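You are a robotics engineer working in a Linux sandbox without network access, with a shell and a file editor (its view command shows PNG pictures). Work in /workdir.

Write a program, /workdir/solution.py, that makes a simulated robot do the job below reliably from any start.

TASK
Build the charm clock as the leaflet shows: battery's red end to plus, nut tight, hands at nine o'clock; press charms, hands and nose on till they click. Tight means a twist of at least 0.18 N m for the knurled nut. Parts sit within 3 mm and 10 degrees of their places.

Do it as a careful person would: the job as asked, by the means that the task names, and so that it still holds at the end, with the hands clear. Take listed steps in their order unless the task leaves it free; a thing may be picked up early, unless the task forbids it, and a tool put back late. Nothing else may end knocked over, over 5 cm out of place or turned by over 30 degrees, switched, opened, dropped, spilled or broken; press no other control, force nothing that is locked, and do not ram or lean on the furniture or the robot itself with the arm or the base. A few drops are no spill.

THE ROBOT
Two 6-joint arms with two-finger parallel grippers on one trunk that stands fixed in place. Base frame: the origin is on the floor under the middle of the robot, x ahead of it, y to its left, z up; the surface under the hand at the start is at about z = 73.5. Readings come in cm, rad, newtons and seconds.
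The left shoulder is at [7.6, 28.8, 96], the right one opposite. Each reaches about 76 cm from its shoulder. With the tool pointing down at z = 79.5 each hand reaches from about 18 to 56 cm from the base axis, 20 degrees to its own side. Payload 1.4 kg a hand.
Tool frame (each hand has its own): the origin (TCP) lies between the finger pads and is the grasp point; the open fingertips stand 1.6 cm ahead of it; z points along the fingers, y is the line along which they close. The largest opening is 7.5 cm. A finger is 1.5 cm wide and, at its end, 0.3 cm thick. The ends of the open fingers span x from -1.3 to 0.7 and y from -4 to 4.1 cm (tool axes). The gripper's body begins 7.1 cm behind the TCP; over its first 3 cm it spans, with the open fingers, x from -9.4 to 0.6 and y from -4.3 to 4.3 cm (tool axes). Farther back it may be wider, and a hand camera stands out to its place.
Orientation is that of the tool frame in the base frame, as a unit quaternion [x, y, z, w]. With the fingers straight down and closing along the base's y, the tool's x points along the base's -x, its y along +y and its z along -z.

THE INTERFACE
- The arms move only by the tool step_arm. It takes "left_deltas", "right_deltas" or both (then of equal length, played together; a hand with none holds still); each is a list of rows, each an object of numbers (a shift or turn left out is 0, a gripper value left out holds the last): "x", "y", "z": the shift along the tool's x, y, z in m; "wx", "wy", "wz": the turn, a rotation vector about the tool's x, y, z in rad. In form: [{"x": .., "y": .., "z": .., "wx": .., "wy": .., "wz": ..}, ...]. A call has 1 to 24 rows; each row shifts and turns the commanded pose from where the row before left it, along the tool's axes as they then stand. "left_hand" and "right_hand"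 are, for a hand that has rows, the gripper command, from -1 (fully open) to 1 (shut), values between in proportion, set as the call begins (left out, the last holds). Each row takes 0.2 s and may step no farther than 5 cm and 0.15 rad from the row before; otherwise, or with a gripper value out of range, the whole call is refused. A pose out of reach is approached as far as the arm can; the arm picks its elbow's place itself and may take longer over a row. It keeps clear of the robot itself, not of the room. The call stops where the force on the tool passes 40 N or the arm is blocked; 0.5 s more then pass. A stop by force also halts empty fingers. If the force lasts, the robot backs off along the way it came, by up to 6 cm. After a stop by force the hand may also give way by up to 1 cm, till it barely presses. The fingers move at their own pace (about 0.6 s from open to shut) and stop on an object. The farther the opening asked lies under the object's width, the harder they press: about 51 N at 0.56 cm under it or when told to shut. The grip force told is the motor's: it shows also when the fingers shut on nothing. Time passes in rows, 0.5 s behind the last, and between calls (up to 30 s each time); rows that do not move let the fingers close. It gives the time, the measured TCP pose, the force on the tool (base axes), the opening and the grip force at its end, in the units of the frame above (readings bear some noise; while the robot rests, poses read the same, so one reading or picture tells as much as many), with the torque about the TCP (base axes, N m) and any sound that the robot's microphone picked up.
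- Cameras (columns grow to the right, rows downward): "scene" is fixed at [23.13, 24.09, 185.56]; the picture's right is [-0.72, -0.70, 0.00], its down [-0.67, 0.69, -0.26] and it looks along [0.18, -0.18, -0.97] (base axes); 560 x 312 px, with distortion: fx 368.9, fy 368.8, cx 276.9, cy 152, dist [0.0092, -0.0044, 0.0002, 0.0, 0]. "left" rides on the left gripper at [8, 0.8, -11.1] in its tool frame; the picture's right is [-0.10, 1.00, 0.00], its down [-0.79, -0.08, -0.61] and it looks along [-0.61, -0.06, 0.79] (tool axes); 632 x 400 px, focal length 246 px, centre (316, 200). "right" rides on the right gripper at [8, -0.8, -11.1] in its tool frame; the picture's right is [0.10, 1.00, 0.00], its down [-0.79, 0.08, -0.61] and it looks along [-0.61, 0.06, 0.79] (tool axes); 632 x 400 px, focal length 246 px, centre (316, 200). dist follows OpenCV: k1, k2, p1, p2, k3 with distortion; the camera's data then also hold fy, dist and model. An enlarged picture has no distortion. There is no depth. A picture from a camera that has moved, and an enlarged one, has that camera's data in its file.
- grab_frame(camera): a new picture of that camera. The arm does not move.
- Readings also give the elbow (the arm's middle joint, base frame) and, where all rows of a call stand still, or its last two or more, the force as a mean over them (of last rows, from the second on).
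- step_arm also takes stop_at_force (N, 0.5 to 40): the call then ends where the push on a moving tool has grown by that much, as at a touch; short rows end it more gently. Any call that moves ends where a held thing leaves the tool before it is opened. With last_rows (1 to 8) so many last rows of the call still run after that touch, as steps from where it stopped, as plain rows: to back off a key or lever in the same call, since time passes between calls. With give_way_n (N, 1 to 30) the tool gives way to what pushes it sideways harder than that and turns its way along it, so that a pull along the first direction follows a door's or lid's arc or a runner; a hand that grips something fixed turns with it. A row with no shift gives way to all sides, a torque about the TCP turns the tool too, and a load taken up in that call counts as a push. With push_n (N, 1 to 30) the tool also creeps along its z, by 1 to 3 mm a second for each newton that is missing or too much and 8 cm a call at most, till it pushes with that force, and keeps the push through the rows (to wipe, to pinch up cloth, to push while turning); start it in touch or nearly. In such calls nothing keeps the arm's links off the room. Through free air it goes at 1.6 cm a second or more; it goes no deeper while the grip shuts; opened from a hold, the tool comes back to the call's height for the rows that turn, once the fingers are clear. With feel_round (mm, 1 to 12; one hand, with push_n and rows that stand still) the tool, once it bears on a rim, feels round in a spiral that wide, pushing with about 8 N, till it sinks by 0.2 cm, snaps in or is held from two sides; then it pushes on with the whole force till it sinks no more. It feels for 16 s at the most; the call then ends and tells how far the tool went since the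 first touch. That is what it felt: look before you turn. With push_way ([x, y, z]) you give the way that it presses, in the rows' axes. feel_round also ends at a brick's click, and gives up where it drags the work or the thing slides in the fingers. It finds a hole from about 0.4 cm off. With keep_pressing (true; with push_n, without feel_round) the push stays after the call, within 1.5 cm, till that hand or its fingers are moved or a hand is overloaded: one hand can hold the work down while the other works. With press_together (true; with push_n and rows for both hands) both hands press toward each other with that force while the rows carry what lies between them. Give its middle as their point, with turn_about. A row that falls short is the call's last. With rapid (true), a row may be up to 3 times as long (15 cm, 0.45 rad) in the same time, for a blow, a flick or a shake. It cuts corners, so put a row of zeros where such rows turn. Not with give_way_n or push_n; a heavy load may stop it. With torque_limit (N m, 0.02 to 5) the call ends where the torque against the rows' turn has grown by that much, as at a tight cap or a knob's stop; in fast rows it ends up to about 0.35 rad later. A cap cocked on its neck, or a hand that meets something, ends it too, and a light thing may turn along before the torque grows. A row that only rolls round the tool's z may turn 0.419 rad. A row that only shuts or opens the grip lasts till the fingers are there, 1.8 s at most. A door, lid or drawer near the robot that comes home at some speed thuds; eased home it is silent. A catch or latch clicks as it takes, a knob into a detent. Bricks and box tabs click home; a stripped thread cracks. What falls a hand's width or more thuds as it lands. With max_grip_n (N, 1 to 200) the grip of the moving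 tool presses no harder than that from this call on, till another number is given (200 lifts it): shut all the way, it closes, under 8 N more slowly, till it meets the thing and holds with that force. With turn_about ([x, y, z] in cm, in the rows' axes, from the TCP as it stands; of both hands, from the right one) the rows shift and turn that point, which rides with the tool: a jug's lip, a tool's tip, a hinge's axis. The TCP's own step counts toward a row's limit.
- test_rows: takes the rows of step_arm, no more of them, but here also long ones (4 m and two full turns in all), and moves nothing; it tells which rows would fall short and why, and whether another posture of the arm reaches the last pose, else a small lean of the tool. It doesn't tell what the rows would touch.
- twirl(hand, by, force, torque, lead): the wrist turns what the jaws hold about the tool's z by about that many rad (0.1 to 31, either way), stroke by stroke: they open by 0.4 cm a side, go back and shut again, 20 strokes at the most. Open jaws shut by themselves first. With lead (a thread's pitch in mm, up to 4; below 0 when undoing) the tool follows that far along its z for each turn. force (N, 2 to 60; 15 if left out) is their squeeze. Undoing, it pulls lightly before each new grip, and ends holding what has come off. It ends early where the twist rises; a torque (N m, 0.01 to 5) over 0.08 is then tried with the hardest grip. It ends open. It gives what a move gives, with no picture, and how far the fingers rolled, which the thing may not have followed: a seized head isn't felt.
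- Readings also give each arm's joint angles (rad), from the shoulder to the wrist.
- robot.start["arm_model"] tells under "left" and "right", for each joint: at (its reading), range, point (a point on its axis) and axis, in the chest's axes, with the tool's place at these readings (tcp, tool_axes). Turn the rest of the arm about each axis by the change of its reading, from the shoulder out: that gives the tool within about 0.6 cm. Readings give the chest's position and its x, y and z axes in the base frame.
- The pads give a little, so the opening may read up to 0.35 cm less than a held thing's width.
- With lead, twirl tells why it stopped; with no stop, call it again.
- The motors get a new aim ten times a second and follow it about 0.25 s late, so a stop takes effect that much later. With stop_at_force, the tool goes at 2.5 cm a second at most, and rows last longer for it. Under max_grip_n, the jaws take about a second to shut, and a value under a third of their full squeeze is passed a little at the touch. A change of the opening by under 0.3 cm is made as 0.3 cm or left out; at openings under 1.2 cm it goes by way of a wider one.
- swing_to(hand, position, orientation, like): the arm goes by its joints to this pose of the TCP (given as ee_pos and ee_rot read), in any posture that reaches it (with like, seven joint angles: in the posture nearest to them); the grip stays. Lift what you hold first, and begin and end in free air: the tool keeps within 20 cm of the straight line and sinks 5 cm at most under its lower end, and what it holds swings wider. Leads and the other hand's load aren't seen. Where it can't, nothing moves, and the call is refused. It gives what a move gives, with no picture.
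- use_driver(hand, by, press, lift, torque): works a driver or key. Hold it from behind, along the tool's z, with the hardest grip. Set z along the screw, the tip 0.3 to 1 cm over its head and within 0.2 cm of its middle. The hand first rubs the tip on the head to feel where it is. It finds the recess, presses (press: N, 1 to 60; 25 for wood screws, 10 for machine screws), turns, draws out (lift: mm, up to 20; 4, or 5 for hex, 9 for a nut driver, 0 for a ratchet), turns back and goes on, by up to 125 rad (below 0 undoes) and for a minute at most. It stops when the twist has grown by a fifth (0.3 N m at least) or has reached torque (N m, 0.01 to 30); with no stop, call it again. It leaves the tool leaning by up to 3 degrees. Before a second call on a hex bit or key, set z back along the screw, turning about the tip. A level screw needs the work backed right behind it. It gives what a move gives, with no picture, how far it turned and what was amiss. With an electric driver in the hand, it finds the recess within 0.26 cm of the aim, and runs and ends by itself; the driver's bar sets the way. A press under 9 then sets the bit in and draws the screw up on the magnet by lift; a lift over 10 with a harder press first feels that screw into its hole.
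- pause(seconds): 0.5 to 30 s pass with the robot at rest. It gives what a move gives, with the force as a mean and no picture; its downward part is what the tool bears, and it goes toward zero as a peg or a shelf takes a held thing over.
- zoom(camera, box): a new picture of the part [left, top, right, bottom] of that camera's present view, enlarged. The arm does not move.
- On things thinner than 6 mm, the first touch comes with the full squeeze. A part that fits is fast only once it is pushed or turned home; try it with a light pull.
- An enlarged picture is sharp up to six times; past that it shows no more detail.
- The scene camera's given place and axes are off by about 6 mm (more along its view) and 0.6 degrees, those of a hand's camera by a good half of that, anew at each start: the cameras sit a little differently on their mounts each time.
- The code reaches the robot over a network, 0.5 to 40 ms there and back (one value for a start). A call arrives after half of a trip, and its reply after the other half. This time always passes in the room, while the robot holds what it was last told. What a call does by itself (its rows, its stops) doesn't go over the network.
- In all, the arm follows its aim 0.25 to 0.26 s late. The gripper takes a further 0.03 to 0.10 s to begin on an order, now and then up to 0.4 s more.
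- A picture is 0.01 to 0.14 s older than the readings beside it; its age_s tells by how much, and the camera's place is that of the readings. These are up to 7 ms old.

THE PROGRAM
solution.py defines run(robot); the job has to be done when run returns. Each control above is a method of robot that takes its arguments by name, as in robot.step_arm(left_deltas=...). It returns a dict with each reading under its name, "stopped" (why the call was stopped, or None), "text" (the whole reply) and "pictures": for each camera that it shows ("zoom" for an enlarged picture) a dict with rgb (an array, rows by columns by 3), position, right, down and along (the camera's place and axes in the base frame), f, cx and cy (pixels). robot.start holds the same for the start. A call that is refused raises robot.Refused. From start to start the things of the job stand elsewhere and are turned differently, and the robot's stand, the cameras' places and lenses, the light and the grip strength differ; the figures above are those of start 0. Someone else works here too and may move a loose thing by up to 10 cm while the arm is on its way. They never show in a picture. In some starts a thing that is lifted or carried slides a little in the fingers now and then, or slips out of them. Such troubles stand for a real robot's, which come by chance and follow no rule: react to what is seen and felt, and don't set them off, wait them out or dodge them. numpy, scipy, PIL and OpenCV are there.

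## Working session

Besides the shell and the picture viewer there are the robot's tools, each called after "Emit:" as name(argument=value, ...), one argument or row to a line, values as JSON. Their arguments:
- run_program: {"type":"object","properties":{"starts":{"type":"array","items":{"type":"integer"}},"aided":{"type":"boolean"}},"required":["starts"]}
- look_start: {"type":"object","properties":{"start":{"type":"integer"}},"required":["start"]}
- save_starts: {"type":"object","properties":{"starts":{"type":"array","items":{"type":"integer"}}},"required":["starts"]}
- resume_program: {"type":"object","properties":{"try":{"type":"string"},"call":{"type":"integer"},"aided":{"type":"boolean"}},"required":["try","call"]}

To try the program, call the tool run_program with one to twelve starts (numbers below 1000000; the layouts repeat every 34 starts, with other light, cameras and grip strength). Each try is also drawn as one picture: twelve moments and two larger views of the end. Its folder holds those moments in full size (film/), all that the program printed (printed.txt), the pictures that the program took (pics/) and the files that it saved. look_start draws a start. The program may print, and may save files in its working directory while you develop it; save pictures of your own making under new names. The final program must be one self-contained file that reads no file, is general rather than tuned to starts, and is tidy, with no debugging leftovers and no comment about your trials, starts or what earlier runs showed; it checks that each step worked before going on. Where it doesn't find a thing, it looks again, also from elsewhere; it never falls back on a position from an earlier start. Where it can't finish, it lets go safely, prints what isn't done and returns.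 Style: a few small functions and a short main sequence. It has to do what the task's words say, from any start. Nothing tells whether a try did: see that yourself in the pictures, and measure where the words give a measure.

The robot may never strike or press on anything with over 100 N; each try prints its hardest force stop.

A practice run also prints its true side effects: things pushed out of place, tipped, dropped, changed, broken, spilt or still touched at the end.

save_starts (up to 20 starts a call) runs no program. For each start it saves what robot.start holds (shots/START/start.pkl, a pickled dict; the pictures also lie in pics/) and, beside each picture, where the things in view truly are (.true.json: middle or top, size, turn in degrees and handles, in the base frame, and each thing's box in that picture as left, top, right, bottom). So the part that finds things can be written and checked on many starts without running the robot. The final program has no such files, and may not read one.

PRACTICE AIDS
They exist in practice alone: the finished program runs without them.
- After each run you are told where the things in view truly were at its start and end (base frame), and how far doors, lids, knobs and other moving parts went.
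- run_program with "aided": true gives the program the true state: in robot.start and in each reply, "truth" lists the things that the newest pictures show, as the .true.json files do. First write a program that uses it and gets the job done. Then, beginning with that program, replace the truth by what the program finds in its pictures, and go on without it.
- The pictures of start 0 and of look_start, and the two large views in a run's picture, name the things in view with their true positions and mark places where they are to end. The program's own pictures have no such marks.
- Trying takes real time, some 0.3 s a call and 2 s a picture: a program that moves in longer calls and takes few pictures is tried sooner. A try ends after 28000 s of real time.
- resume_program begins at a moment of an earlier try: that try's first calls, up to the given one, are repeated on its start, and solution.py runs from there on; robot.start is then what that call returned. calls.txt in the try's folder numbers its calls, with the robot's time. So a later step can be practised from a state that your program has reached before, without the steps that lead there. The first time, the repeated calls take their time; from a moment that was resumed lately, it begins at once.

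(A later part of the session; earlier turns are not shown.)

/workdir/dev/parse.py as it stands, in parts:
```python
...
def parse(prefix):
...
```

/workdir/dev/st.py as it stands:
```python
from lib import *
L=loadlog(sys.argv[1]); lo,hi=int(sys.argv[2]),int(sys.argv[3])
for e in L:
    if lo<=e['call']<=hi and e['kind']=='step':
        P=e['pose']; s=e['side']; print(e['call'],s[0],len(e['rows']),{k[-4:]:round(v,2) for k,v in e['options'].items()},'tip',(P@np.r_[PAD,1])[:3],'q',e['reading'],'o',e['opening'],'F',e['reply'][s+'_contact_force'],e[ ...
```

```bash
cd /workdir/dev; python - <<'E'
from parse import *
G=parse('029')
np.set_printoptions(precision=1)
for g in [g for g in G if len(g['tries'])==9][::6]:
    print(g['run'],g['call'],g['name'],g['side'],g['pitch'],'| aim/miss x:',' '.join(f"{t['aim'][0]:.1f}>{t['miss'][0]:.1f}" for t in g['tries']),'\n      y:',' '.join(f"{t['aim'][1]:.1f}>{t['miss'][1]:.1f}" for t in g['tries']))
print([(g['run'],g['call'],g['name'],g['opening'],g['width']) for g in G if g['err'] is None])
E
awk '/STEP 3 /{f=1} f' ../runs/029_start10/text.txt | cut -c1-130 | sed -n '18,40p'; python st.py 029_start10 418 432
```

```text
029_start1 444 green bear left 0.0 | aim/miss x: 0.0>-0.2 0.1>-0.2 0.2>2.6 -1.3>0.1 -1.4>-0.6 -1.0>-0.1 -0.9>-4.6 1.8>0.9 1.3>0.8 
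      y: 0.0>0.4 -0.2>0.1 -0.3>-1.1 0.3>0.1 0.3>0.2 0.1>-0.1 0.2>0.8 -0.3>0.0 -0.3>-0.3
029_start10 571 green bear left 0.0 | aim/miss x: 0.0>-0.5 0.3>-0.0 0.3>-0.4 0.6>3.0 -1.2>-2.4 0.2>0.3 0.0>-0.0 0.1>2.6 -1.5>-0.1 
      y: 0.0>-0.0 0.0>-0.4 0.2>0.3 0.0>-0.6 0.4>0.7 -0.0>-0.2 0.1>-0.1 0.2>-0.8 0.7>-0.1
029_start4 1203 star right -6.0 | aim/miss x: 0.0>0.3 -0.2>0.3 -0.4>-0.2 -0.3>0.2 -0.4>-0.2 -0.3>1.7 -1.3>-0.6 -0.9>1.0 -1.6>0.8 
      y: 0.0>0.3 -0.2>-0.2 -0.1>-0.2 0.0>0.4 -0.2>0.2 -0.3>3.6 -2.5>-3.0 -0.7>-1.1 -0.0>-1.6
029_start5 1042 yellow bear right 12.0 | aim/miss x: 0.0>-2.3 1.4>1.1 0.7>1.1 0.1>0.7 -0.3>0.1 -0.4>-0.0 -0.3>0.2 -0.5>1.9 -1.6>0.9 
      y: 0.0>1.4 -0.8>0.1 -0.8>0.6 -1.2>-0.0 -1.2>0.0 -1.2>0.3 -1.3>0.5 -1.6>-3.2 0.3>0.1
029_start6 600 green bear left 0.0 | aim/miss x: 0.0>-0.5 0.3>0.3 0.1>3.4 -2.0>-2.2 -0.7>0.1 -0.7>2.8 -2.4>-0.4 -2.2>-0.1 -2.1>0.2 
      y: 0.0>0.0 -0.0>-0.1 0.0>-1.8 1.1>1.3 0.3>-0.3 0.5>-0.7 0.9>0.1 0.8>-0.1 0.9>0.2
029_start8 678 red bear right 24.0 | aim/miss x: 0.0>0.2 -0.1>-0.2 -0.0>0.8 -0.5>0.5 -0.8>0.8 -1.3>-1.0 -0.7>1.7 -1.7>-1.3 -0.9>-0.0 
      y: 0.0>0.3 -0.2>-1.9 1.0>0.4 0.7>-0.0 0.7>2.1 -0.5>-0.9 0.0>-0.2 0.1>0.7 -0.3>0.4
029_start8 1739 heart right 18.0 | aim/miss x: 0.0>0.7 -0.4>0.5 -0.7>1.8 -1.8>-0.3 -1.5>-2.0 -0.3>1.9 -1.5>-1.6 -0.6>-0.8 -0.1>0.1 
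      y: 0.0>0.1 -0.1>-0.5 0.2>2.9 -1.5>-1.0 -0.9>-3.0 0.9>2.6 -0.7>2.1 -1.9>-1.4 -1.1>-0.9
[('029_start6', 171, 'nut', 0.0, 2.5)]
[412] gripped 3.12 3.17 [-0.15 -0.11 -0.18] 54.1
[413] held green bear [0.93] [-0.01 -0.05  0.08 -0.23 -0.09 -0.02] 3.12
[413]    grasp error [ 0.01  0.13 -0.2 ]
[416] clock 0.77 [-0.26  0.06 -0.06  0.2   0.05 -2.  ] z -0.05
[417] held green bear [0.78] [ 0.   -0.    0.    0.08 -0.25 -0.13] 3.12
[418]    near [ 1.5 -0.7  5.8  0.  -0.2  0.4] F [0.1, 0.7, 1.4] 
[419] clock 0.74 [ 0.03 -0.01  0.01 -0.15 -0.07 -0.05] z -0.05
[420]    down [ 0.5 -0.9  0.9  0.1 -0.1 -0.1] F [1.0, -0.6, 2.6] 
[421]    touch [ 0.2 -1.1  0.5 -0.   0.1 -0.1] F [0.1, -0.3, 6.0] 
[422] clock 0.73 [ 0.03 -0.05 -0.08 -0.11  0.    0.51] z -0.13
[422]    MISS green bear left aim [0. 0.] miss [0.15 0.09 1.28] tool [0.14 0.09 1.28]
[424]    press 8 [-1.2, 0.1, 10.8] False
[425]    press 16 [-0.3, 0.6, 19.4] False
[426]    press 22 [-0.5, 0.5, 25.8] False
[429] clock 0.76 [ 0.05  0.    0.09  0.02 -0.11 -0.04] z -0.05
[430] held green bear [0.79] [-0.    0.    0.    0.1   0.13  0.04] 3.12
[431]    near [ 1.3  4.9 11.1  0.9 -0.2  0.1] F [-1.3, 1.0, 0.9] 
[432] clock 0.72 [ 0.   -0.   -0.02 -0.08  0.08  0.14] z -0.06
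[433]    down [ 1.1  4.   5.6  0.8 -0.2  0. ] F [-0.4, -0.1, 0.0] 
[434]    down [ 0.6  2.   2.7  0.4 -0.1  0. ] F [-1.1, -0.2, 4.1] 
[435]    down [ 0.6  1.9  2.5  0.4 -0.2 -0.2] F [-0.3, -0.9, 7.4] 
[436]    down [ 0.6  1.9  2.3  0.4 -0.2 -0. ] F [0.2, -1.0, 9.6] 
[437]    touch [ 0.6  1.6  2.   0.4 -0.2 -0. ] F [1.5, -2.0, 12.2] 
418 l 5 {} tip [46.04 18.29 78.32] q [-0.25  0.91  1.25  1.01 -0.01  0.25] o 3.12 F [0.1, 0.7, 1.4] 
420 l 6 {} tip [46.03 18.39 77.83] q [-0.25  0.91  1.26  0.99 -0.01  0.24] o 3.12 F [1.0, -0.6, 2.6] 
421 l 4 {} tip [46.02 18.42 77.79] q [-0.25  0.92  1.26  1.   -0.01  0.24] o 3.12 F [0.1, -0.3, 6.0] 
424 l 4 {} tip [46.03 18.41 77.74] q [-0.25  0.92  1.26  0.99 -0.01  0.24] o 3.12 F [-1.2, 0.1, 10.8] 
425 l 5 {} tip [46.   18.44 77.68] q [-0.25  0.92  1.26  0.99 -0.01  0.24] o 3.12 F [-0.3, 0.6, 19.4] 
426 l 5 {} tip [45.98 18.45 77.61] q [-0.25  0.92  1.26  0.99 -0.01  0.23] o 3.12 F [-0.5, 0.5, 25.8] 
427 l 10 {} tip [46.03 18.37 77.81] q [-0.25  0.92  1.26  0.99 -0.01  0.23] o 3.12 F [-0.6, 0.2, 3.6] 
428 l 6 {} tip [45.51 18.63 78.76] q [-0.25  0.9   1.25  1.04 -0.01  0.25] o 3.12 F [0.7, -0.5, -1.0] 
431 l 5 {} tip [46.47 18.23 78.84] q [-0.25  0.91  1.24  1.02 -0.01  0.25] o 3.12 F [-1.3, 1.0, 0.9] 
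```

```bash
cd /workdir; wc -l src/*; cat src/a_geometry.py src/b_models.py
```

```text
   78 src/a_geometry.py
  246 src/b_models.py
  254 src/c_vision.py
  219 src/d_arm.py
   85 src/e_calibrate.py
  193 src/f_bench.py
   82 src/g_plan.py
  157 src/h_handle.py
  147 src/i_fit.py
 1461 total
"""Builds the charm clock in the leaflet's order: battery, dial, nut, bears, hearts, stars, hands, nose.

Parts are found by matching solid models to the pictures. Each arm calibrates itself on the clock's base,
and every fit is steered by the hand camera. Lengths are in cm, poses are 4 x 4 matrices in the base frame.
"""
from collections import namedtuple
from dataclasses import dataclass

import cv2
import numpy as np
from numpy.linalg import inv, norm
from scipy import ndimage
from scipy.optimize import least_squares
from scipy.spatial.transform import Rotation

TABLE = 73.5


class Trouble(Exception):
    """A step did not work out."""


# ---------------------------------------------------------------- geometry

def turn(axis, angle):
    """Pose(s) that turn about the x, y or z axis (0, 1, 2)."""
    angle = np.asarray(angle, float)
    pose = np.tile(np.eye(4), angle.shape + (1, 1))
    i, j = (axis + 1) % 3, (axis + 2) % 3
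    pose[..., i, i] = pose[..., j, j] = np.cos(angle)
    pose[..., j, i], pose[..., i, j] = np.sin(angle), -np.sin(angle)
    return pose


def shift(x=0.0, y=0.0, z=0.0):
    pose = np.eye(4)
    pose[:3, 3] = x, y, z
    return pose


def flat(x, y, z, yaw):
    return shift(x, y, z) @ turn(2, yaw)


def twist(six):
    """The pose for a shift and a rotation vector."""
    pose = shift(*six[:3])
    pose[:3, :3] = Rotation.from_rotvec(six[3:]).as_matrix()
    return pose


def untwist(pose):
    return np.concatenate([pose[..., :3, 3], Rotation.from_matrix(pose[..., :3, :3]).as_rotvec()], -1)


def carry(pose, points):
    """Points moved by one pose, or by each of many."""
    if pose.ndim == 2:
        return np.asarray(points) @ pose[:3, :3].T + pose[:3, 3]
    return np.asarray(points) @ pose[..., :3, :3].swapaxes(-1, -2) + pose[..., None, :3, 3]


def yaw_of(pose):
    return np.arctan2(pose[1, 0] - pose[0, 1], pose[0, 0] + pose[1, 1])


def lean_of(pose):
    return np.arccos(np.clip(pose[2, 2], -1, 1))


def wrap(angle, period=2 * np.pi):
    return (angle + period / 2) % period - period / 2


def apart(a, b):
    return norm(a[:2, 3] - b[:2, 3])


# ---------------------------------------------------------------- solid models
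# A model is a list of layers, painted in order. A layer is a union of convex point clouds of one colour.

Layer = namedtuple('Layer', 'colour pieces traced', defaults=[True])

MAT, WOOD, TAN, BLACK = (150, 175, 150), (206, 174, 119), (248, 220, 155), (59, 58, 54)
GOLD, WHITE, ROSE, IRIS = (192, 157, 66), (258, 260, 234), (278, 196, 198), (100, 160, 212)
RED, GREEN, BLUE, YELLOW, PINK = (215, 45, 65), (80, 152, 85), (56, 128, 207), (275, 218, 35), (229, 165, 192)
BASE_TOP, DIAL_SEAT, DIAL_FACE, MUZZLE_TOP, RIM_HEIGHT = 1.14, 3.06, 0.6, 1.69, 0.28
SHAFT = ((0.394, 5.56), (0.304, 6.35), (0.217, 7.35), (0.141, 8.22))
BATTERY_Y, RING = -5.58, 8.3
# Sections through a finger: tool z, least and greatest x, thickness.
FINGER = np.array([[1.6, -0.39, 0.49, 0.24], [1.48, -0.75, 0.615, 0.275], [-1.15, -2.67, 0.615, 0.75], [-5.2, -5.45, 0.615, 2.44]])


def oval(a, b=None, x=0.0, y=0.0, power=1.0, count=32):
    angle = np.arange(count) * 2 * np.pi / count
    unit = np.c_[np.cos(angle), np.sin(angle)]
    return np.sign(unit) * abs(unit) ** power * [a, b or a] + [x, y]


def prism(outline, *heights):
    return np.vstack([np.c_[outline, np.full(len(outline), z)] for z in heights])


def block(x0, x1, y0, y1, *heights):
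    return prism([[x0, y0], [x1, y0], [x1, y1], [x0, y1]], *heights)


def lathe(*profile, x=0.0, y=0.0, count=32):
    return np.vstack([prism(oval(r, r, x, y, count=count), z) for r, z in profile])


def bevelled(outline, low, high, bevel):
    outline = np.asarray(outline, float)
    along = np.roll(outline, -1, 0) - np.roll(outline, 1, 0)
    outward = along[:, ::-1] * [1, -1] / norm(along, axis=1, keepdims=True) * bevel
    return np.vstack([prism(outline - (1 - np.cos(a)) * outward, low + bevel * (1 - np.sin(a)), high - bevel * (1 - np.sin(a)))
                      for a in np.radians([0, 25, 50, 90])])


def mirrored(half):
    return np.vstack([half, np.multiply(half[::-1], [-1, 1])])


def pair(piece):
    return [piece, piece * [-1, 1, 1]]


def moved(model, pose):
    return [layer._replace(pieces=[carry(pose, piece) for piece in layer.pieces]) for layer in model]


def points_of(model):
    return np.vstack([piece for layer in model for piece in layer.pieces])


def shaft_model(low):
    lows = [low] + [top for _, top in SHAFT]
    colours = ((163, 140, 66), (150, 148, 128), (163, 140, 66), (137, 135, 110))
    return [Layer(colour, [lathe((r, max(z, low)), (r, top))])
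            for colour, z, (r, top) in zip(colours, lows, SHAFT) if top > low]


def base_model():
    top, y = BASE_TOP, BATTERY_Y
    corners = np.vstack([oval(0.3, 0.3, i, j, count=12) for i in (-2.49, 2.49) for j in (-2.49, 2.49)])
    black = [bevelled(cv2.convexHull(corners.astype(np.float32))[:, 0], top, DIAL_SEAT, 0.29)]
    black += pair(lathe((0.78, top), (0.78, DIAL_SEAT), x=3.6, y=3.0))
    black += pair(lathe((0.48, top), (0.48, 3.78), (0.29, 3.97), x=3.6, y=3.0))
    black += pair(block(2.63, 2.91, y - 1.06, y + 1.06, top, 2.0))
    for side in (-1, 1):
        black += pair(block(1.32, 2.91, y + side * 0.78, y + side * 1.06, top, 2.0))
    posts = [lathe((0.6, top), (0.6, DIAL_SEAT), x=i, y=j) for i in (-5.9, 5.9) for j in (-5.9, 5.9)]
    minus, plus = pair(block(-4.21, -3.36, y - 0.09, y + 0.09, top))
    return [Layer(WOOD, [lathe((9.37, 0), (9.37, top), count=96)]),
            Layer((191, 80, 62), [plus, block(3.69, 3.88, y - 0.42, y + 0.42, top)]), Layer(BLACK, [minus]),
            Layer(WOOD, posts, False), Layer(BLACK, black)] + shaft_model(DIAL_SEAT)


def dial_model():
    face, disc = DIAL_FACE, oval(10.56, count=120)
    brow = pair(prism([[0, 0], [10.2, 2.8], [9.9, 5.6], [5.7, 9.7], [4.0, 9.8]], 0, face))
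    ears = pair(prism(oval(2.6, 2.6, 8.05, 8.05), 0, face))
    return [Layer(TAN, [prism(np.vstack([disc[55:], disc[:6]]), 0, face), prism(disc[23:38], 0, face)]),
            Layer(TAN, brow + ears + [prism(np.vstack([disc[23:38] * 0.99, [[-8, 0], [8, 0]]]), face)], False),
            Layer(ROSE, pair(prism(oval(1.3, 1.3, 8.49, 8.49), face)) + pair(prism(oval(1.11, 0.81, 4.4, -1.6), face))),
            Layer(WHITE, pair(prism(oval(1.41, 1.11, 3.6, 3.0), face))),
            Layer(IRIS, pair(prism(oval(0.85, 0.85, 3.6, 3.0), face))),
            Layer(BLACK, pair(prism(oval(0.56, 0.56, 3.6, 3.0), face)), False),
            Layer(WHITE, [lathe((2.28, face), (2.28, MUZZLE_TOP), count=64)]),
            Layer(BLACK, [lathe((0.43, MUZZLE_TOP))])]


def bear_model(colour):
    head = mirrored([[0.02, -1.22], [0.42, -1.21], [0.84, -1.12], [1.2, -0.94], [1.46, -0.69], [1.57, -0.39],
                     [1.615, -0.08], [1.56, 0.21], [1.46, 0.52], [1.23, 0.79], [0.87, 0.98], [0.42, 1.04], [0.02, 1.07]])
    top = 1.11
    body = [bevelled(head, 0, top, 0.125)] + pair(bevelled(oval(0.46, 0.52, 1.153, 0.868, count=24), 0, top, 0.125))
    spots = pair(prism(oval(0.217, 0.217, 1.197, 1.012), top)) + pair(prism(oval(0.28, 0.237, 1.062, -0.46), top))
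    return [Layer(colour, body), Layer((245, 215, 220), spots),
            Layer(WHITE, pair(prism(oval(0.386, 0.266, 0.686, 0.175), top))),
            Layer(IRIS, pair(prism(oval(0.17, 0.25, 0.686, 0.175), top)), False)]


def heart_model():
    half = [[-0.03, -1.27], [0.09, -1.26], [0.31, -1.12], [0.64, -0.78], [0.96, -0.47], [1.19, -0.2], [1.32, 0.04],
            [1.4, 0.325], [1.38, 0.64], [1.21, 0.91], [0.95, 1.1], [0.625, 1.105], [0.355, 0.98], [0.145, 0.83],
            [0.045, 0.6], [-0.4, -0.1], [-0.3, -0.9]]
    return [Layer(PINK, pair(bevelled(half, 0, 1.11, 0.125)))]


def star_model():
    flanks = [[0.45, 0], [0.405, 0.8], [0.126, 1.38], [0.044, 1.472], [0.01, 1.502]], [[0.5, 0], [0.589, 0.6], [0.317, 0.95]]
    rays = [bevelled(mirrored(flank), 0, 1.085, 0.1) for flank in flanks]
    return [Layer(GOLD, [carry(turn(2, k * 2 * np.pi / 5), ray) for k in range(5) for ray in rays])]


def hand_model(colour, length, half_width, hole):
    blade = mirrored([[half_width, 0.3], [half_width, length - 0.77], [0.001, length]])
    return [Layer(colour, [prism(blade, 0.035, 0.18), lathe((0.742, 0), (0.742, 0.8))]),
            Layer(tuple(np.multiply(colour, 0.4)), [lathe((hole, 0.8))], False)]


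def nose_model():
    angle = np.radians(np.arange(0, 91, 15))
    return [Layer((75, 48, 42), [lathe((0.87, 0), *zip(0.41 + 0.46 * np.cos(angle), 0.915 + 0.39 * np.sin(angle)))])]


def battery_model():
    cell = [Layer(GREEN, [lathe((0.69, -2.45), (0.69, 1.33))]), Layer((175, 60, 52), [lathe((0.69, 1.33), (0.69, 2.45))])]
    return moved(cell, shift(z=0.7) @ turn(1, np.pi / 2))


def finger_model(opening):
    """The fingers and the gripper's body in the tool frame."""
    def slab(*levels):
        return np.vstack([block(x0, x1, opening / 2, opening / 2 + thick, z) for z, x0, x1, thick in levels])
    tip, root = slab(*FINGER[:3]), slab(*FINGER[2:])
    return [Layer(BLACK, [tip, tip * [1, -1, 1], root, root * [1, -1, 1]]),
            Layer(BLACK, [block(-9.4, 1.0, -6.5, 6.5, -6.6, -11)], False)]


# A grip: the heading across the jaws and its middle in the part's frame, the width there, the fingertips' height,
# and a cost (from 3 up it only serves to fetch the part).
Grip = namedtuple('Grip', 'heading x y width tip cost')
Kind = namedtuple('Kind', 'model symmetry grips')


def both_ways(*grips):
    return [grip._replace(heading=np.radians(grip.heading + half)) for grip in grips for half in (0, 180)]


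def any_way(width, tip, cost, y=0.0):
    return both_ways(*[Grip(heading, 0, y, width, tip, cost) for heading in range(0, 180, 15)])


BEAR_GRIPS = both_ways(Grip(90, 0, 0.1, 3.17, 0.46, 0), Grip(0, 0, -0.1, 2.4, 0.46, 0.5)) + any_way(3.3, 0.3, 4)
HEART_GRIPS = both_ways(Grip(135, 0.28, 0.04, 2.4, 0.46, 0), Grip(45, -0.28, 0.04, 2.4, 0.46, 0),
                        Grip(90, 0, 0.4, 2.8, 0.46, 0.7)) + any_way(2.7, 0.3, 4, 0.1)
STAR_GRIPS = both_ways(*[Grip(90 + a, -0.46 * np.sin(np.radians(a)), 0.46 * np.cos(np.radians(a)), 2.85, 0.46, 0)
                         for a in range(0, 360, 72)])
HAND_GRIPS = both_ways(*[Grip(90 + a, 0, 0, 1.48, 0.25, abs(a) / 30) for a in (-20, -10, 0, 10, 20)]) + any_way(1.48, 0.33, 5)
BATTERY_GRIPS = both_ways(Grip(0, 0, 0, 1.38, 0.3, 0), Grip(90, 0, 0, 4.9, 0.3, 3),
                          *[Grip(a, 0, 0, 2.0, 0.3, 3 + abs(a) / 20) for a in (-45, -30, -15, 15, 30, 45)])
KINDS = {
    'base': Kind(base_model(), 1, []),
    'battery': Kind(battery_model(), 1, BATTERY_GRIPS),
    'dial': Kind(dial_model(), 1, any_way(4.56, 0.9, 0)),
    'nut': Kind([Layer(GOLD, [lathe((1.255, 0), (1.255, 0.9), count=48)]), Layer((70, 55, 25), [lathe((0.425, 0.9))])],
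                24, any_way(2.5, 0.3, 0)),
    'green bear': Kind(bear_model(GREEN), 1, BEAR_GRIPS),
    'blue bear': Kind(bear_model(BLUE), 1, BEAR_GRIPS),
    'yellow bear': Kind(bear_model(YELLOW), 1, BEAR_GRIPS),
    'red bear': Kind(bear_model(RED), 1, BEAR_GRIPS),
    'heart': Kind(heart_model(), 1, HEART_GRIPS),
    'star': Kind(star_model(), 5, STAR_GRIPS),
    'hour hand': Kind(hand_model((54, 53, 50), 4.19, 0.395, 0.31), 1, HAND_GRIPS),
    'minute hand': Kind(hand_model((66, 118, 195), 6.15, 0.274, 0.23), 1, HAND_GRIPS),
    'nose': Kind(nose_model(), 24, any_way(1.74, 0.35, 0)),
}


@dataclass(eq=False)
class Thing:
    """A thing, with the share of its outline and the likeness of its colours where it was seen."""
    name: str
    pose: np.ndarray
    share: float = 0.0
    likeness: float = 0.0

    @property
    def score(self):
        return self.share + self.likeness

    @property
    def model(self):
        return KINDS[self.name].model

    @property
    def layers(self):
        return moved(self.model, self.pose)

    @property
    def middle(self):
        points = points_of(self.model)
        return carry(self.pose, (points.min(0) + points.max(0)) / 2)

    @property
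    def radius(self):
        return norm(points_of(self.model)[:, :2], axis=1).max()

    def overlaps(self, other):
        return norm((self.middle - other.middle)[:2]) < 2.2

    def turns(self):
        """The poses in which it looks the same as now."""
        symmetry = KINDS[self.name].symmetry
        return self.pose @ turn(2, np.arange(symmetry) * 2 * np.pi / symmetry)


# ---------------------------------------------------------------- the leaflet

# A step: the part, its place on the base, how far above that it may first touch and where it rests unpressed,
# and whether it has to click.
Step = namedtuple('Step', 'name place entry rest clicks')


def charm(name, hour):
    angle = hour * np.pi / 6
    return Step(name, shift(RING * np.sin(angle), RING * np.cos(angle), DIAL_SEAT + DIAL_FACE), RIM_HEIGHT, 0, True)


def on_shaft(name, height, rest, clicks, yaw=0.0):
    return Step(name, flat(0, 0, height, yaw), SHAFT[-1][1] - height, rest, clicks)


STEPS = [Step('battery', shift(0, BATTERY_Y, BASE_TOP), 0.9, 0.45, True),
         on_shaft('dial', DIAL_SEAT, 0, False), on_shaft('nut', DIAL_SEAT + MUZZLE_TOP, 0.45, False),
         charm('green bear', 9), charm('blue bear', 6), charm('yellow bear', 3), charm('red bear', 12),
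         *[charm('heart', hour) for hour in (11, 1, 5, 7)], *[charm('star', hour) for hour in (10, 2, 4, 8)],
         on_shaft('hour hand', 5.9, 0, True, np.pi / 2), on_shaft('minute hand', 6.8, 0, True),
         on_shaft('nose', 7.7, 0, True)]
FINISHED = [layer for step in STEPS for layer in Thing(step.name, step.place).layers]
```

```bash
cd /workdir; cat src/c_vision.py
```

```text
# ---------------------------------------------------------------- vision

LYING, LEANING = (0.3, 0.3, 0.4, 0.01, 0.01, 0.15), (0.5, 0.5, 0.8, 0.15, 0.15, 0.15)


def tone(rgb):
    """Colour as logarithms, with brightness counting little, so that light and shade matter less."""
    logs = np.log(np.asarray(rgb, np.float32) + 6)
    return logs - 0.7 * logs.mean(-1, keepdims=True)


def shaded(colour, beside):
    """The colour of a side face, which is darker and mirrors what lies beside it."""
    beside = np.asarray(beside, float)
    return np.asarray(colour) * 0.5 * (beside / beside.mean(-1, keepdims=True)) ** 0.8


def glaring(colour):
    return 0.6 * np.asarray(colour) + 0.4 * np.array(WHITE)


class Picture:
    def __init__(self, rgb, focal, centre, camera, fingers=()):
        self.rgb, self.focal, self.centre, self.camera = rgb, focal, np.asarray(centre, float), camera
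        self.fingers = list(fingers)
        self.size = np.array(rgb.shape[1::-1])
        self.smooth = cv2.GaussianBlur(rgb.astype(np.float32), (0, 0), 0.7)
        self.tone = tone(self.smooth)

    def project(self, points):
        local = (np.asarray(points) - self.camera[:3, 3]) @ self.camera[:3, :3]
        return self.centre + self.focal * local[..., :2] / np.maximum(local[..., 2:], 0.3)

    def on_plane(self, pixels, z):
        rays = np.insert((pixels - self.centre) / self.focal, 2, 1, axis=-1) @ self.camera[:3, :3].T
        return self.camera[:3, 3] + rays * (z - self.camera[2, 3]) / np.minimum(rays[..., 2:], -1e-3)

    def scale(self, point):
        """Pixels for a centimetre at this point."""
        return self.focal / max((point - self.camera[:3, 3]) @ self.camera[:3, 2], 0.3)

    def paint(self, layers):
        """A map of the layer on top at each pixel, and the outlines of the traced pieces."""
        labels, outlines = np.full(self.size[::-1], -1, np.int16), []
        for index, layer in enumerate(layers):
            for piece in layer.pieces:
                pixels = self.project(piece)
                if (pixels.max(0) > 0).all() and (pixels.min(0) < self.size).all():
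                    hull = cv2.convexHull(pixels.astype(np.float32), returnPoints=False)[:, 0]
                    cv2.fillConvexPoly(labels, np.round((pixels[hull] - 0.5) * 16).astype(np.int32), index, shift=4)
                    if layer.traced:
                        outlines.append((index, piece[hull], pixels[hull]))
        return labels, outlines


def camera_pose(data):
    pose = shift(*data['position'])
    pose[:3, :3] = Rotation.from_matrix(np.c_[data['right'], data['down'], data['along']]).as_matrix()
    return pose


def outline_samples(picture, layers, own):
    """Points on the visible outlines of the layers in the range own, with normals and the colours on both sides."""
    labels, outlines = picture.paint(layers)
    rows = [np.zeros((0, 6))]
    for index, corners, pixels in outlines:
        if index in own:
            sides = np.roll(pixels, -1, 0) - pixels
            lengths = norm(sides, axis=1) + 1e-9
            ends = np.cumsum(lengths)
            marks = np.arange(2, ends[-1], 4)
            i = np.searchsorted(ends, marks)
            share = ((ends[i] - marks) / lengths[i])[:, None]
            rows.append(np.c_[corners[i] * share + np.roll(corners, -1, 0)[i] * (1 - share),
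                              sides[i, ::-1] * [1, -1] / lengths[i, None], np.full(len(i), index)])
    rows = np.vstack(rows)
    pixels = picture.project(rows[:, :3])
    inside = ((pixels > 4) & (pixels < picture.size - 4)).all(1)
    rows, pixels = rows[inside], pixels[inside]
    inner, outer = (labels[tuple((pixels + step * rows[:, 3:5]).astype(int).T[::-1])] for step in (-1.3, 1.6))
    colours = np.array([layer.colour for layer in layers] + [MAT], float)
    seen = (inner == rows[:, 5]) & (outer < inner) & (colours[inner] != colours[outer]).any(1)
    return rows[seen, :3], rows[seen, 3:5], colours[inner[seen]], colours[outer[seen]]


def find_edges(picture, pixels, normals, inner, outer, reach):
    """Along each normal: where the colour changes from inner to outer, and how well it does."""
    steps = np.arange(-reach - 2, reach + 2.01, 0.5)
    path = pixels[:, None] + steps[:, None] * normals[:, None] - 0.5
    across = normals[:, None, ::-1] * [-1.2, 1.2]

    def sample(image):
        return sum(cv2.remap(image, (path + k * across).astype(np.float32), None, cv2.INTER_LINEAR,
                             borderMode=cv2.BORDER_REPLICATE) for k in (-1, 0, 1)) / 3

    tones, scores = sample(picture.tone), []
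    change = tones[:, :-8] - tones[:, 8:]
    for colour in (inner, shaded(inner, outer), glaring(inner)):
        wanted = (tone(colour) - tone(outer))[:, None]
        size = norm(wanted, axis=2) + 1e-6
        along = (change * wanted).sum(2) / size
        aside = np.sqrt(np.maximum((change ** 2).sum(2) - along ** 2, 0))
        scores.append((np.minimum(along, 1.2 * size + 0.2 * along) - 0.7 * aside) / size)
    score = np.max(scores, 0)
    row, best = np.arange(len(pixels)), np.argmax(score * (1 - 0.3 * (steps[4:-4] / reach) ** 2), 1)
    ramp = sample(picture.smooth)[row[:, None], best[:, None] + np.arange(9)]
    span = (ramp[:, 0] - ramp[:, 8])[:, None]
    share = np.clip(((ramp - ramp[:, 8:]) * span).sum(2) / ((span ** 2).sum(2) + 1e-6), -0.2, 1.2)
    offset = steps[best] + 0.5 * (share.sum(1) - 0.5)
    return pixels + offset[:, None] * normals, np.clip((score[row, best] - 0.15) / 0.3, 0, 1)


def refine(picture, model, prior, spread, reach=0.3, behind=(), before=None, start=None):
    """Fits a model's outlines to the picture. Returns its pose and the share of the outline that was found."""
    behind, before = list(behind), picture.fingers if before is None else list(before)
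    own = range(len(behind), len(behind) + len(model))
    stiffness = 1 / np.square(spread)
    six = np.zeros(6) if start is None else untwist(inv(prior) @ start)
    widest = np.clip(reach * picture.scale(prior[:3, 3]), 4, 40)
    for pixel_reach in np.geomspace(widest, 3, int(2 + widest ** 0.5)).round():
        pose = prior @ twist(six)
        points, normals, inner, outer = outline_samples(picture, behind + moved(model, pose) + before, own)
        if len(points) < 12:
            return pose, 0.0
        edges, trust = find_edges(picture, picture.project(points), normals, inner, outer, pixel_reach)
        points = carry(inv(pose), points)

        def misfit(values):
            return ((picture.project(carry(prior @ twist(values), points)) - edges) * normals).sum(1)

        for tolerance in np.maximum(0.6, pixel_reach / 3 * 0.75 ** np.arange(4)):
            error = misfit(six)
            slope = np.stack([(misfit(six + 1e-4 * unit) - error) / 1e-4 for unit in np.eye(6)], 1)
            weight = trust / (1 + (error / tolerance) ** 2) ** 2 / (3 * tolerance) ** 2
            six = six - np.linalg.solve(slope.T @ (slope * weight[:, None]) + np.diag(stiffness),
                                        slope.T @ (weight * error) + stiffness * six)
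    return prior @ twist(six), float(np.mean(trust * (abs(misfit(six)) < 1.5)))


def against_mat(picture):
    """The picture with the mat's light and shade evened out, a mask of the bare mat, and one of the open view."""
    grid = np.dstack(np.meshgrid(*(np.arange(n) + 0.5 for n in picture.size)))
    places = picture.on_plane(grid, TABLE)
    fingers = (picture.paint(picture.fingers)[0] >= 0).astype(np.uint8)
    view = cv2.dilate(fingers, np.ones((5, 5), np.uint8)) == 0
    hue = picture.tone - picture.tone.mean(2, keepdims=True)
    mat_hue = tone(MAT) - tone(MAT).mean()
    mat = view & (norm(hue - mat_hue, axis=2) < 0.2) & (hue[..., 1] - hue[..., 0] > 0) & (hue[..., 1] > 0.03)
    mat &= (abs(places[..., 0] - 48) < 34) & (abs(places[..., 1]) < 65)
    if mat.sum() < 500:
        return picture.smooth, mat, view
    local = np.median(picture.smooth[mat], axis=0) * np.ones_like(picture.smooth)
    scale = picture.scale(np.median(places[mat], axis=0))
    for blur in (8, 3, 1.5):
        even = picture.smooth / local * MAT
        if blur < 8:
            mat = view & (norm(tone(even) - tone(MAT), axis=2) < 0.15)
        small = cv2.resize(np.dstack([picture.smooth, np.ones(mat.shape)]) * mat[..., None], None, fx=0.125, fy=0.125,
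                           interpolation=cv2.INTER_AREA)
        sums = cv2.resize(cv2.GaussianBlur(small, (0, 0), blur * scale / 8), tuple(map(int, picture.size)))
        local = (sums[..., :3] + 0.02 * local) / (sums[..., 3:] + 0.02)
    even = (picture.smooth / local * MAT).astype(np.float32)
    return even, view & (norm(tone(even) - tone(MAT), axis=2) < 0.17), view


def erased(picture, even, layers):
    """The evened picture with bare mat wherever it shows what these layers lead one to expect."""
    labels, tones, result = picture.paint(layers)[0], tone(even), even.copy()
    for index in np.unique(labels[labels >= 0]):
        near = cv2.dilate((labels == index).astype(np.uint8), np.ones((7, 7), np.uint8)) > 0
        near[near] = unlike(tones[near], layers[index].colour) < 0.3
        result[near] = MAT
    return result


def match(picture, even, view, name, place, slack, yaws=None):
    """Slides and turns a coloured drawing of the part over the picture. Returns the likeliest poses, with scores."""
    model, symmetry = KINDS[name].model, KINDS[name].symmetry
    points = points_of(model)
    middle = (points.min(0) + points.max(0)) / 2
    radius = norm(points - middle, axis=1).max()
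    place = np.r_[place[:2], place[2] + middle[2]]
    pixels = picture.project(place + prism(oval(radius), -middle[2], middle[2]))
    zoom = min(1.0, (34 + 3 * radius) / np.ptp(pixels, axis=0).max())
    pad = int(slack * picture.scale(place) * zoom) + 1
    corner, size = pixels.min(0) - 4 / zoom, np.ceil(np.ptp(pixels, axis=0) * zoom).astype(int) + 9
    warp = np.c_[np.eye(2) * zoom, pad - (corner - 0.5) * zoom - 0.5]
    patch, valid = (cv2.warpAffine(cv2.GaussianBlur(image, (0, 0), 0.3 / zoom), warp, tuple(map(int, size + 2 * pad)))
                    for image in (even, view.astype(np.float32)))
    tones = tone(patch)
    from_mat = norm(tones - tone(MAT), axis=2)
    gains = []
    for layer in model:
        off = unlike(tones, layer.colour)
        gains.append(((from_mat - off) / (from_mat + off + 0.05) * (valid > 0.9)).astype(np.float32))
    clutter = (np.clip(from_mat / 0.2 - 0.6, 0, 1) * (valid > 0.9)).astype(np.float32)
    canvas = Picture(np.zeros((*size[::-1], 3)), picture.focal * zoom, (picture.centre - corner) * zoom, picture.camera)
    found = []
    for yaw in np.radians(np.arange(0, 360 / symmetry, 15 if symmetry > 5 else 10)) if yaws is None else yaws:
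        pose = flat(*place, yaw) @ shift(*-middle)
        labels = canvas.paint(moved(model, pose))[0]
        body = (labels >= 0).astype(np.float32)
        fringe = cv2.dilate(body, np.ones((7, 7), np.uint8)) - cv2.dilate(body, np.ones((3, 3), np.uint8))
        total = sum(cv2.matchTemplate(gain, (labels == index).astype(np.float32), cv2.TM_CCORR) for index, gain in enumerate(gains))
        _, score, _, at = cv2.minMaxLoc((total - 0.5 * cv2.matchTemplate(clutter, fringe, cv2.TM_CCORR)) / (body.sum() + 1))
        moved_to = picture.on_plane(picture.project(place) + (np.array(at) - pad) / zoom, place[2])
        found.append(Thing(name, shift(*(moved_to - place)) @ pose, likeness=score))
    scores = np.array([thing.score for thing in found])
    peaks = (scores >= ndimage.maximum_filter1d(scores, 5, mode='wrap')) & (scores > scores.max() - 0.1)
    return [found[index] for index in np.argsort(-scores) if peaks[index]][:4]


def unlike(tones, colour):
    """How far tones are from a colour in light, in shade or in glare."""
    looks = [colour, shaded(colour, MAT), np.multiply(colour, 0.6), glaring(colour), WHITE]
    return (norm(tones[..., None, :] - tone(looks), axis=-1) + [0, 0.03, 0.03, 0.05, 0.12]).min(-1)


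def blobs(picture, even, mat, view):
    """Patches that stand out from the mat: the place on the table, the area in cm2 and the tones of each."""
    solid = cv2.morphologyEx((view & ~mat).astype(np.uint8), cv2.MORPH_OPEN, np.ones((2, 2), np.uint8))
    count, labels, stats, centres = cv2.connectedComponentsWithStats(solid)
    for index in range(1, count):
        place = picture.on_plane(centres[index] + 0.5, TABLE + 0.5) - [0, 0, 0.5]
        if stats[index, 4] > 25 and 12 < place[0] < 82 and abs(place[1]) < 68:
            yield place, stats[index, 4] / picture.scale(place) ** 2, tone(even[labels == index])


def identify(picture, even, view, name, place, slack, spread, reach, yaws=None, behind=()):
    """The best fit of a kind of thing near a place."""
    best = Thing(name, shift(*place))
    for guess in match(picture, even, view, name, place, slack, yaws):
        nearby = yaw_of(guess.pose) + np.radians([-5, 0, 5])
        guess = match(picture, even, view, name, np.r_[guess.middle[:2], place[2]], 0.3 * slack + 0.2, nearby)[0]
        if guess.likeness > 0.05:
            fit = Thing(name, *refine(picture, guess.model, guess.pose, spread, reach, behind), guess.likeness)
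            best = max(best, fit, key=lambda thing: thing.score)
    return best


def spot(picture, names):
    """The small parts that lie on the mat in this picture."""
    even, mat, view = against_mat(picture)
    found = []
    for place, area, tones in blobs(picture, even, mat, view):
        if 1.0 < area < 30:
            fits = [identify(picture, even, view, name, place, 0.8 if area < 12 else 2.5, LYING, 0.2)
                    for name in names if np.mean(unlike(tones, KINDS[name].model[0].colour) < 0.3) > 0.25]
            for thing in sorted(fits, key=lambda fit: -fit.score):
                if thing.share > 0.6 and thing.score > 0.9 and not any(map(thing.overlaps, found)):
                    found.append(thing)
    return found
```

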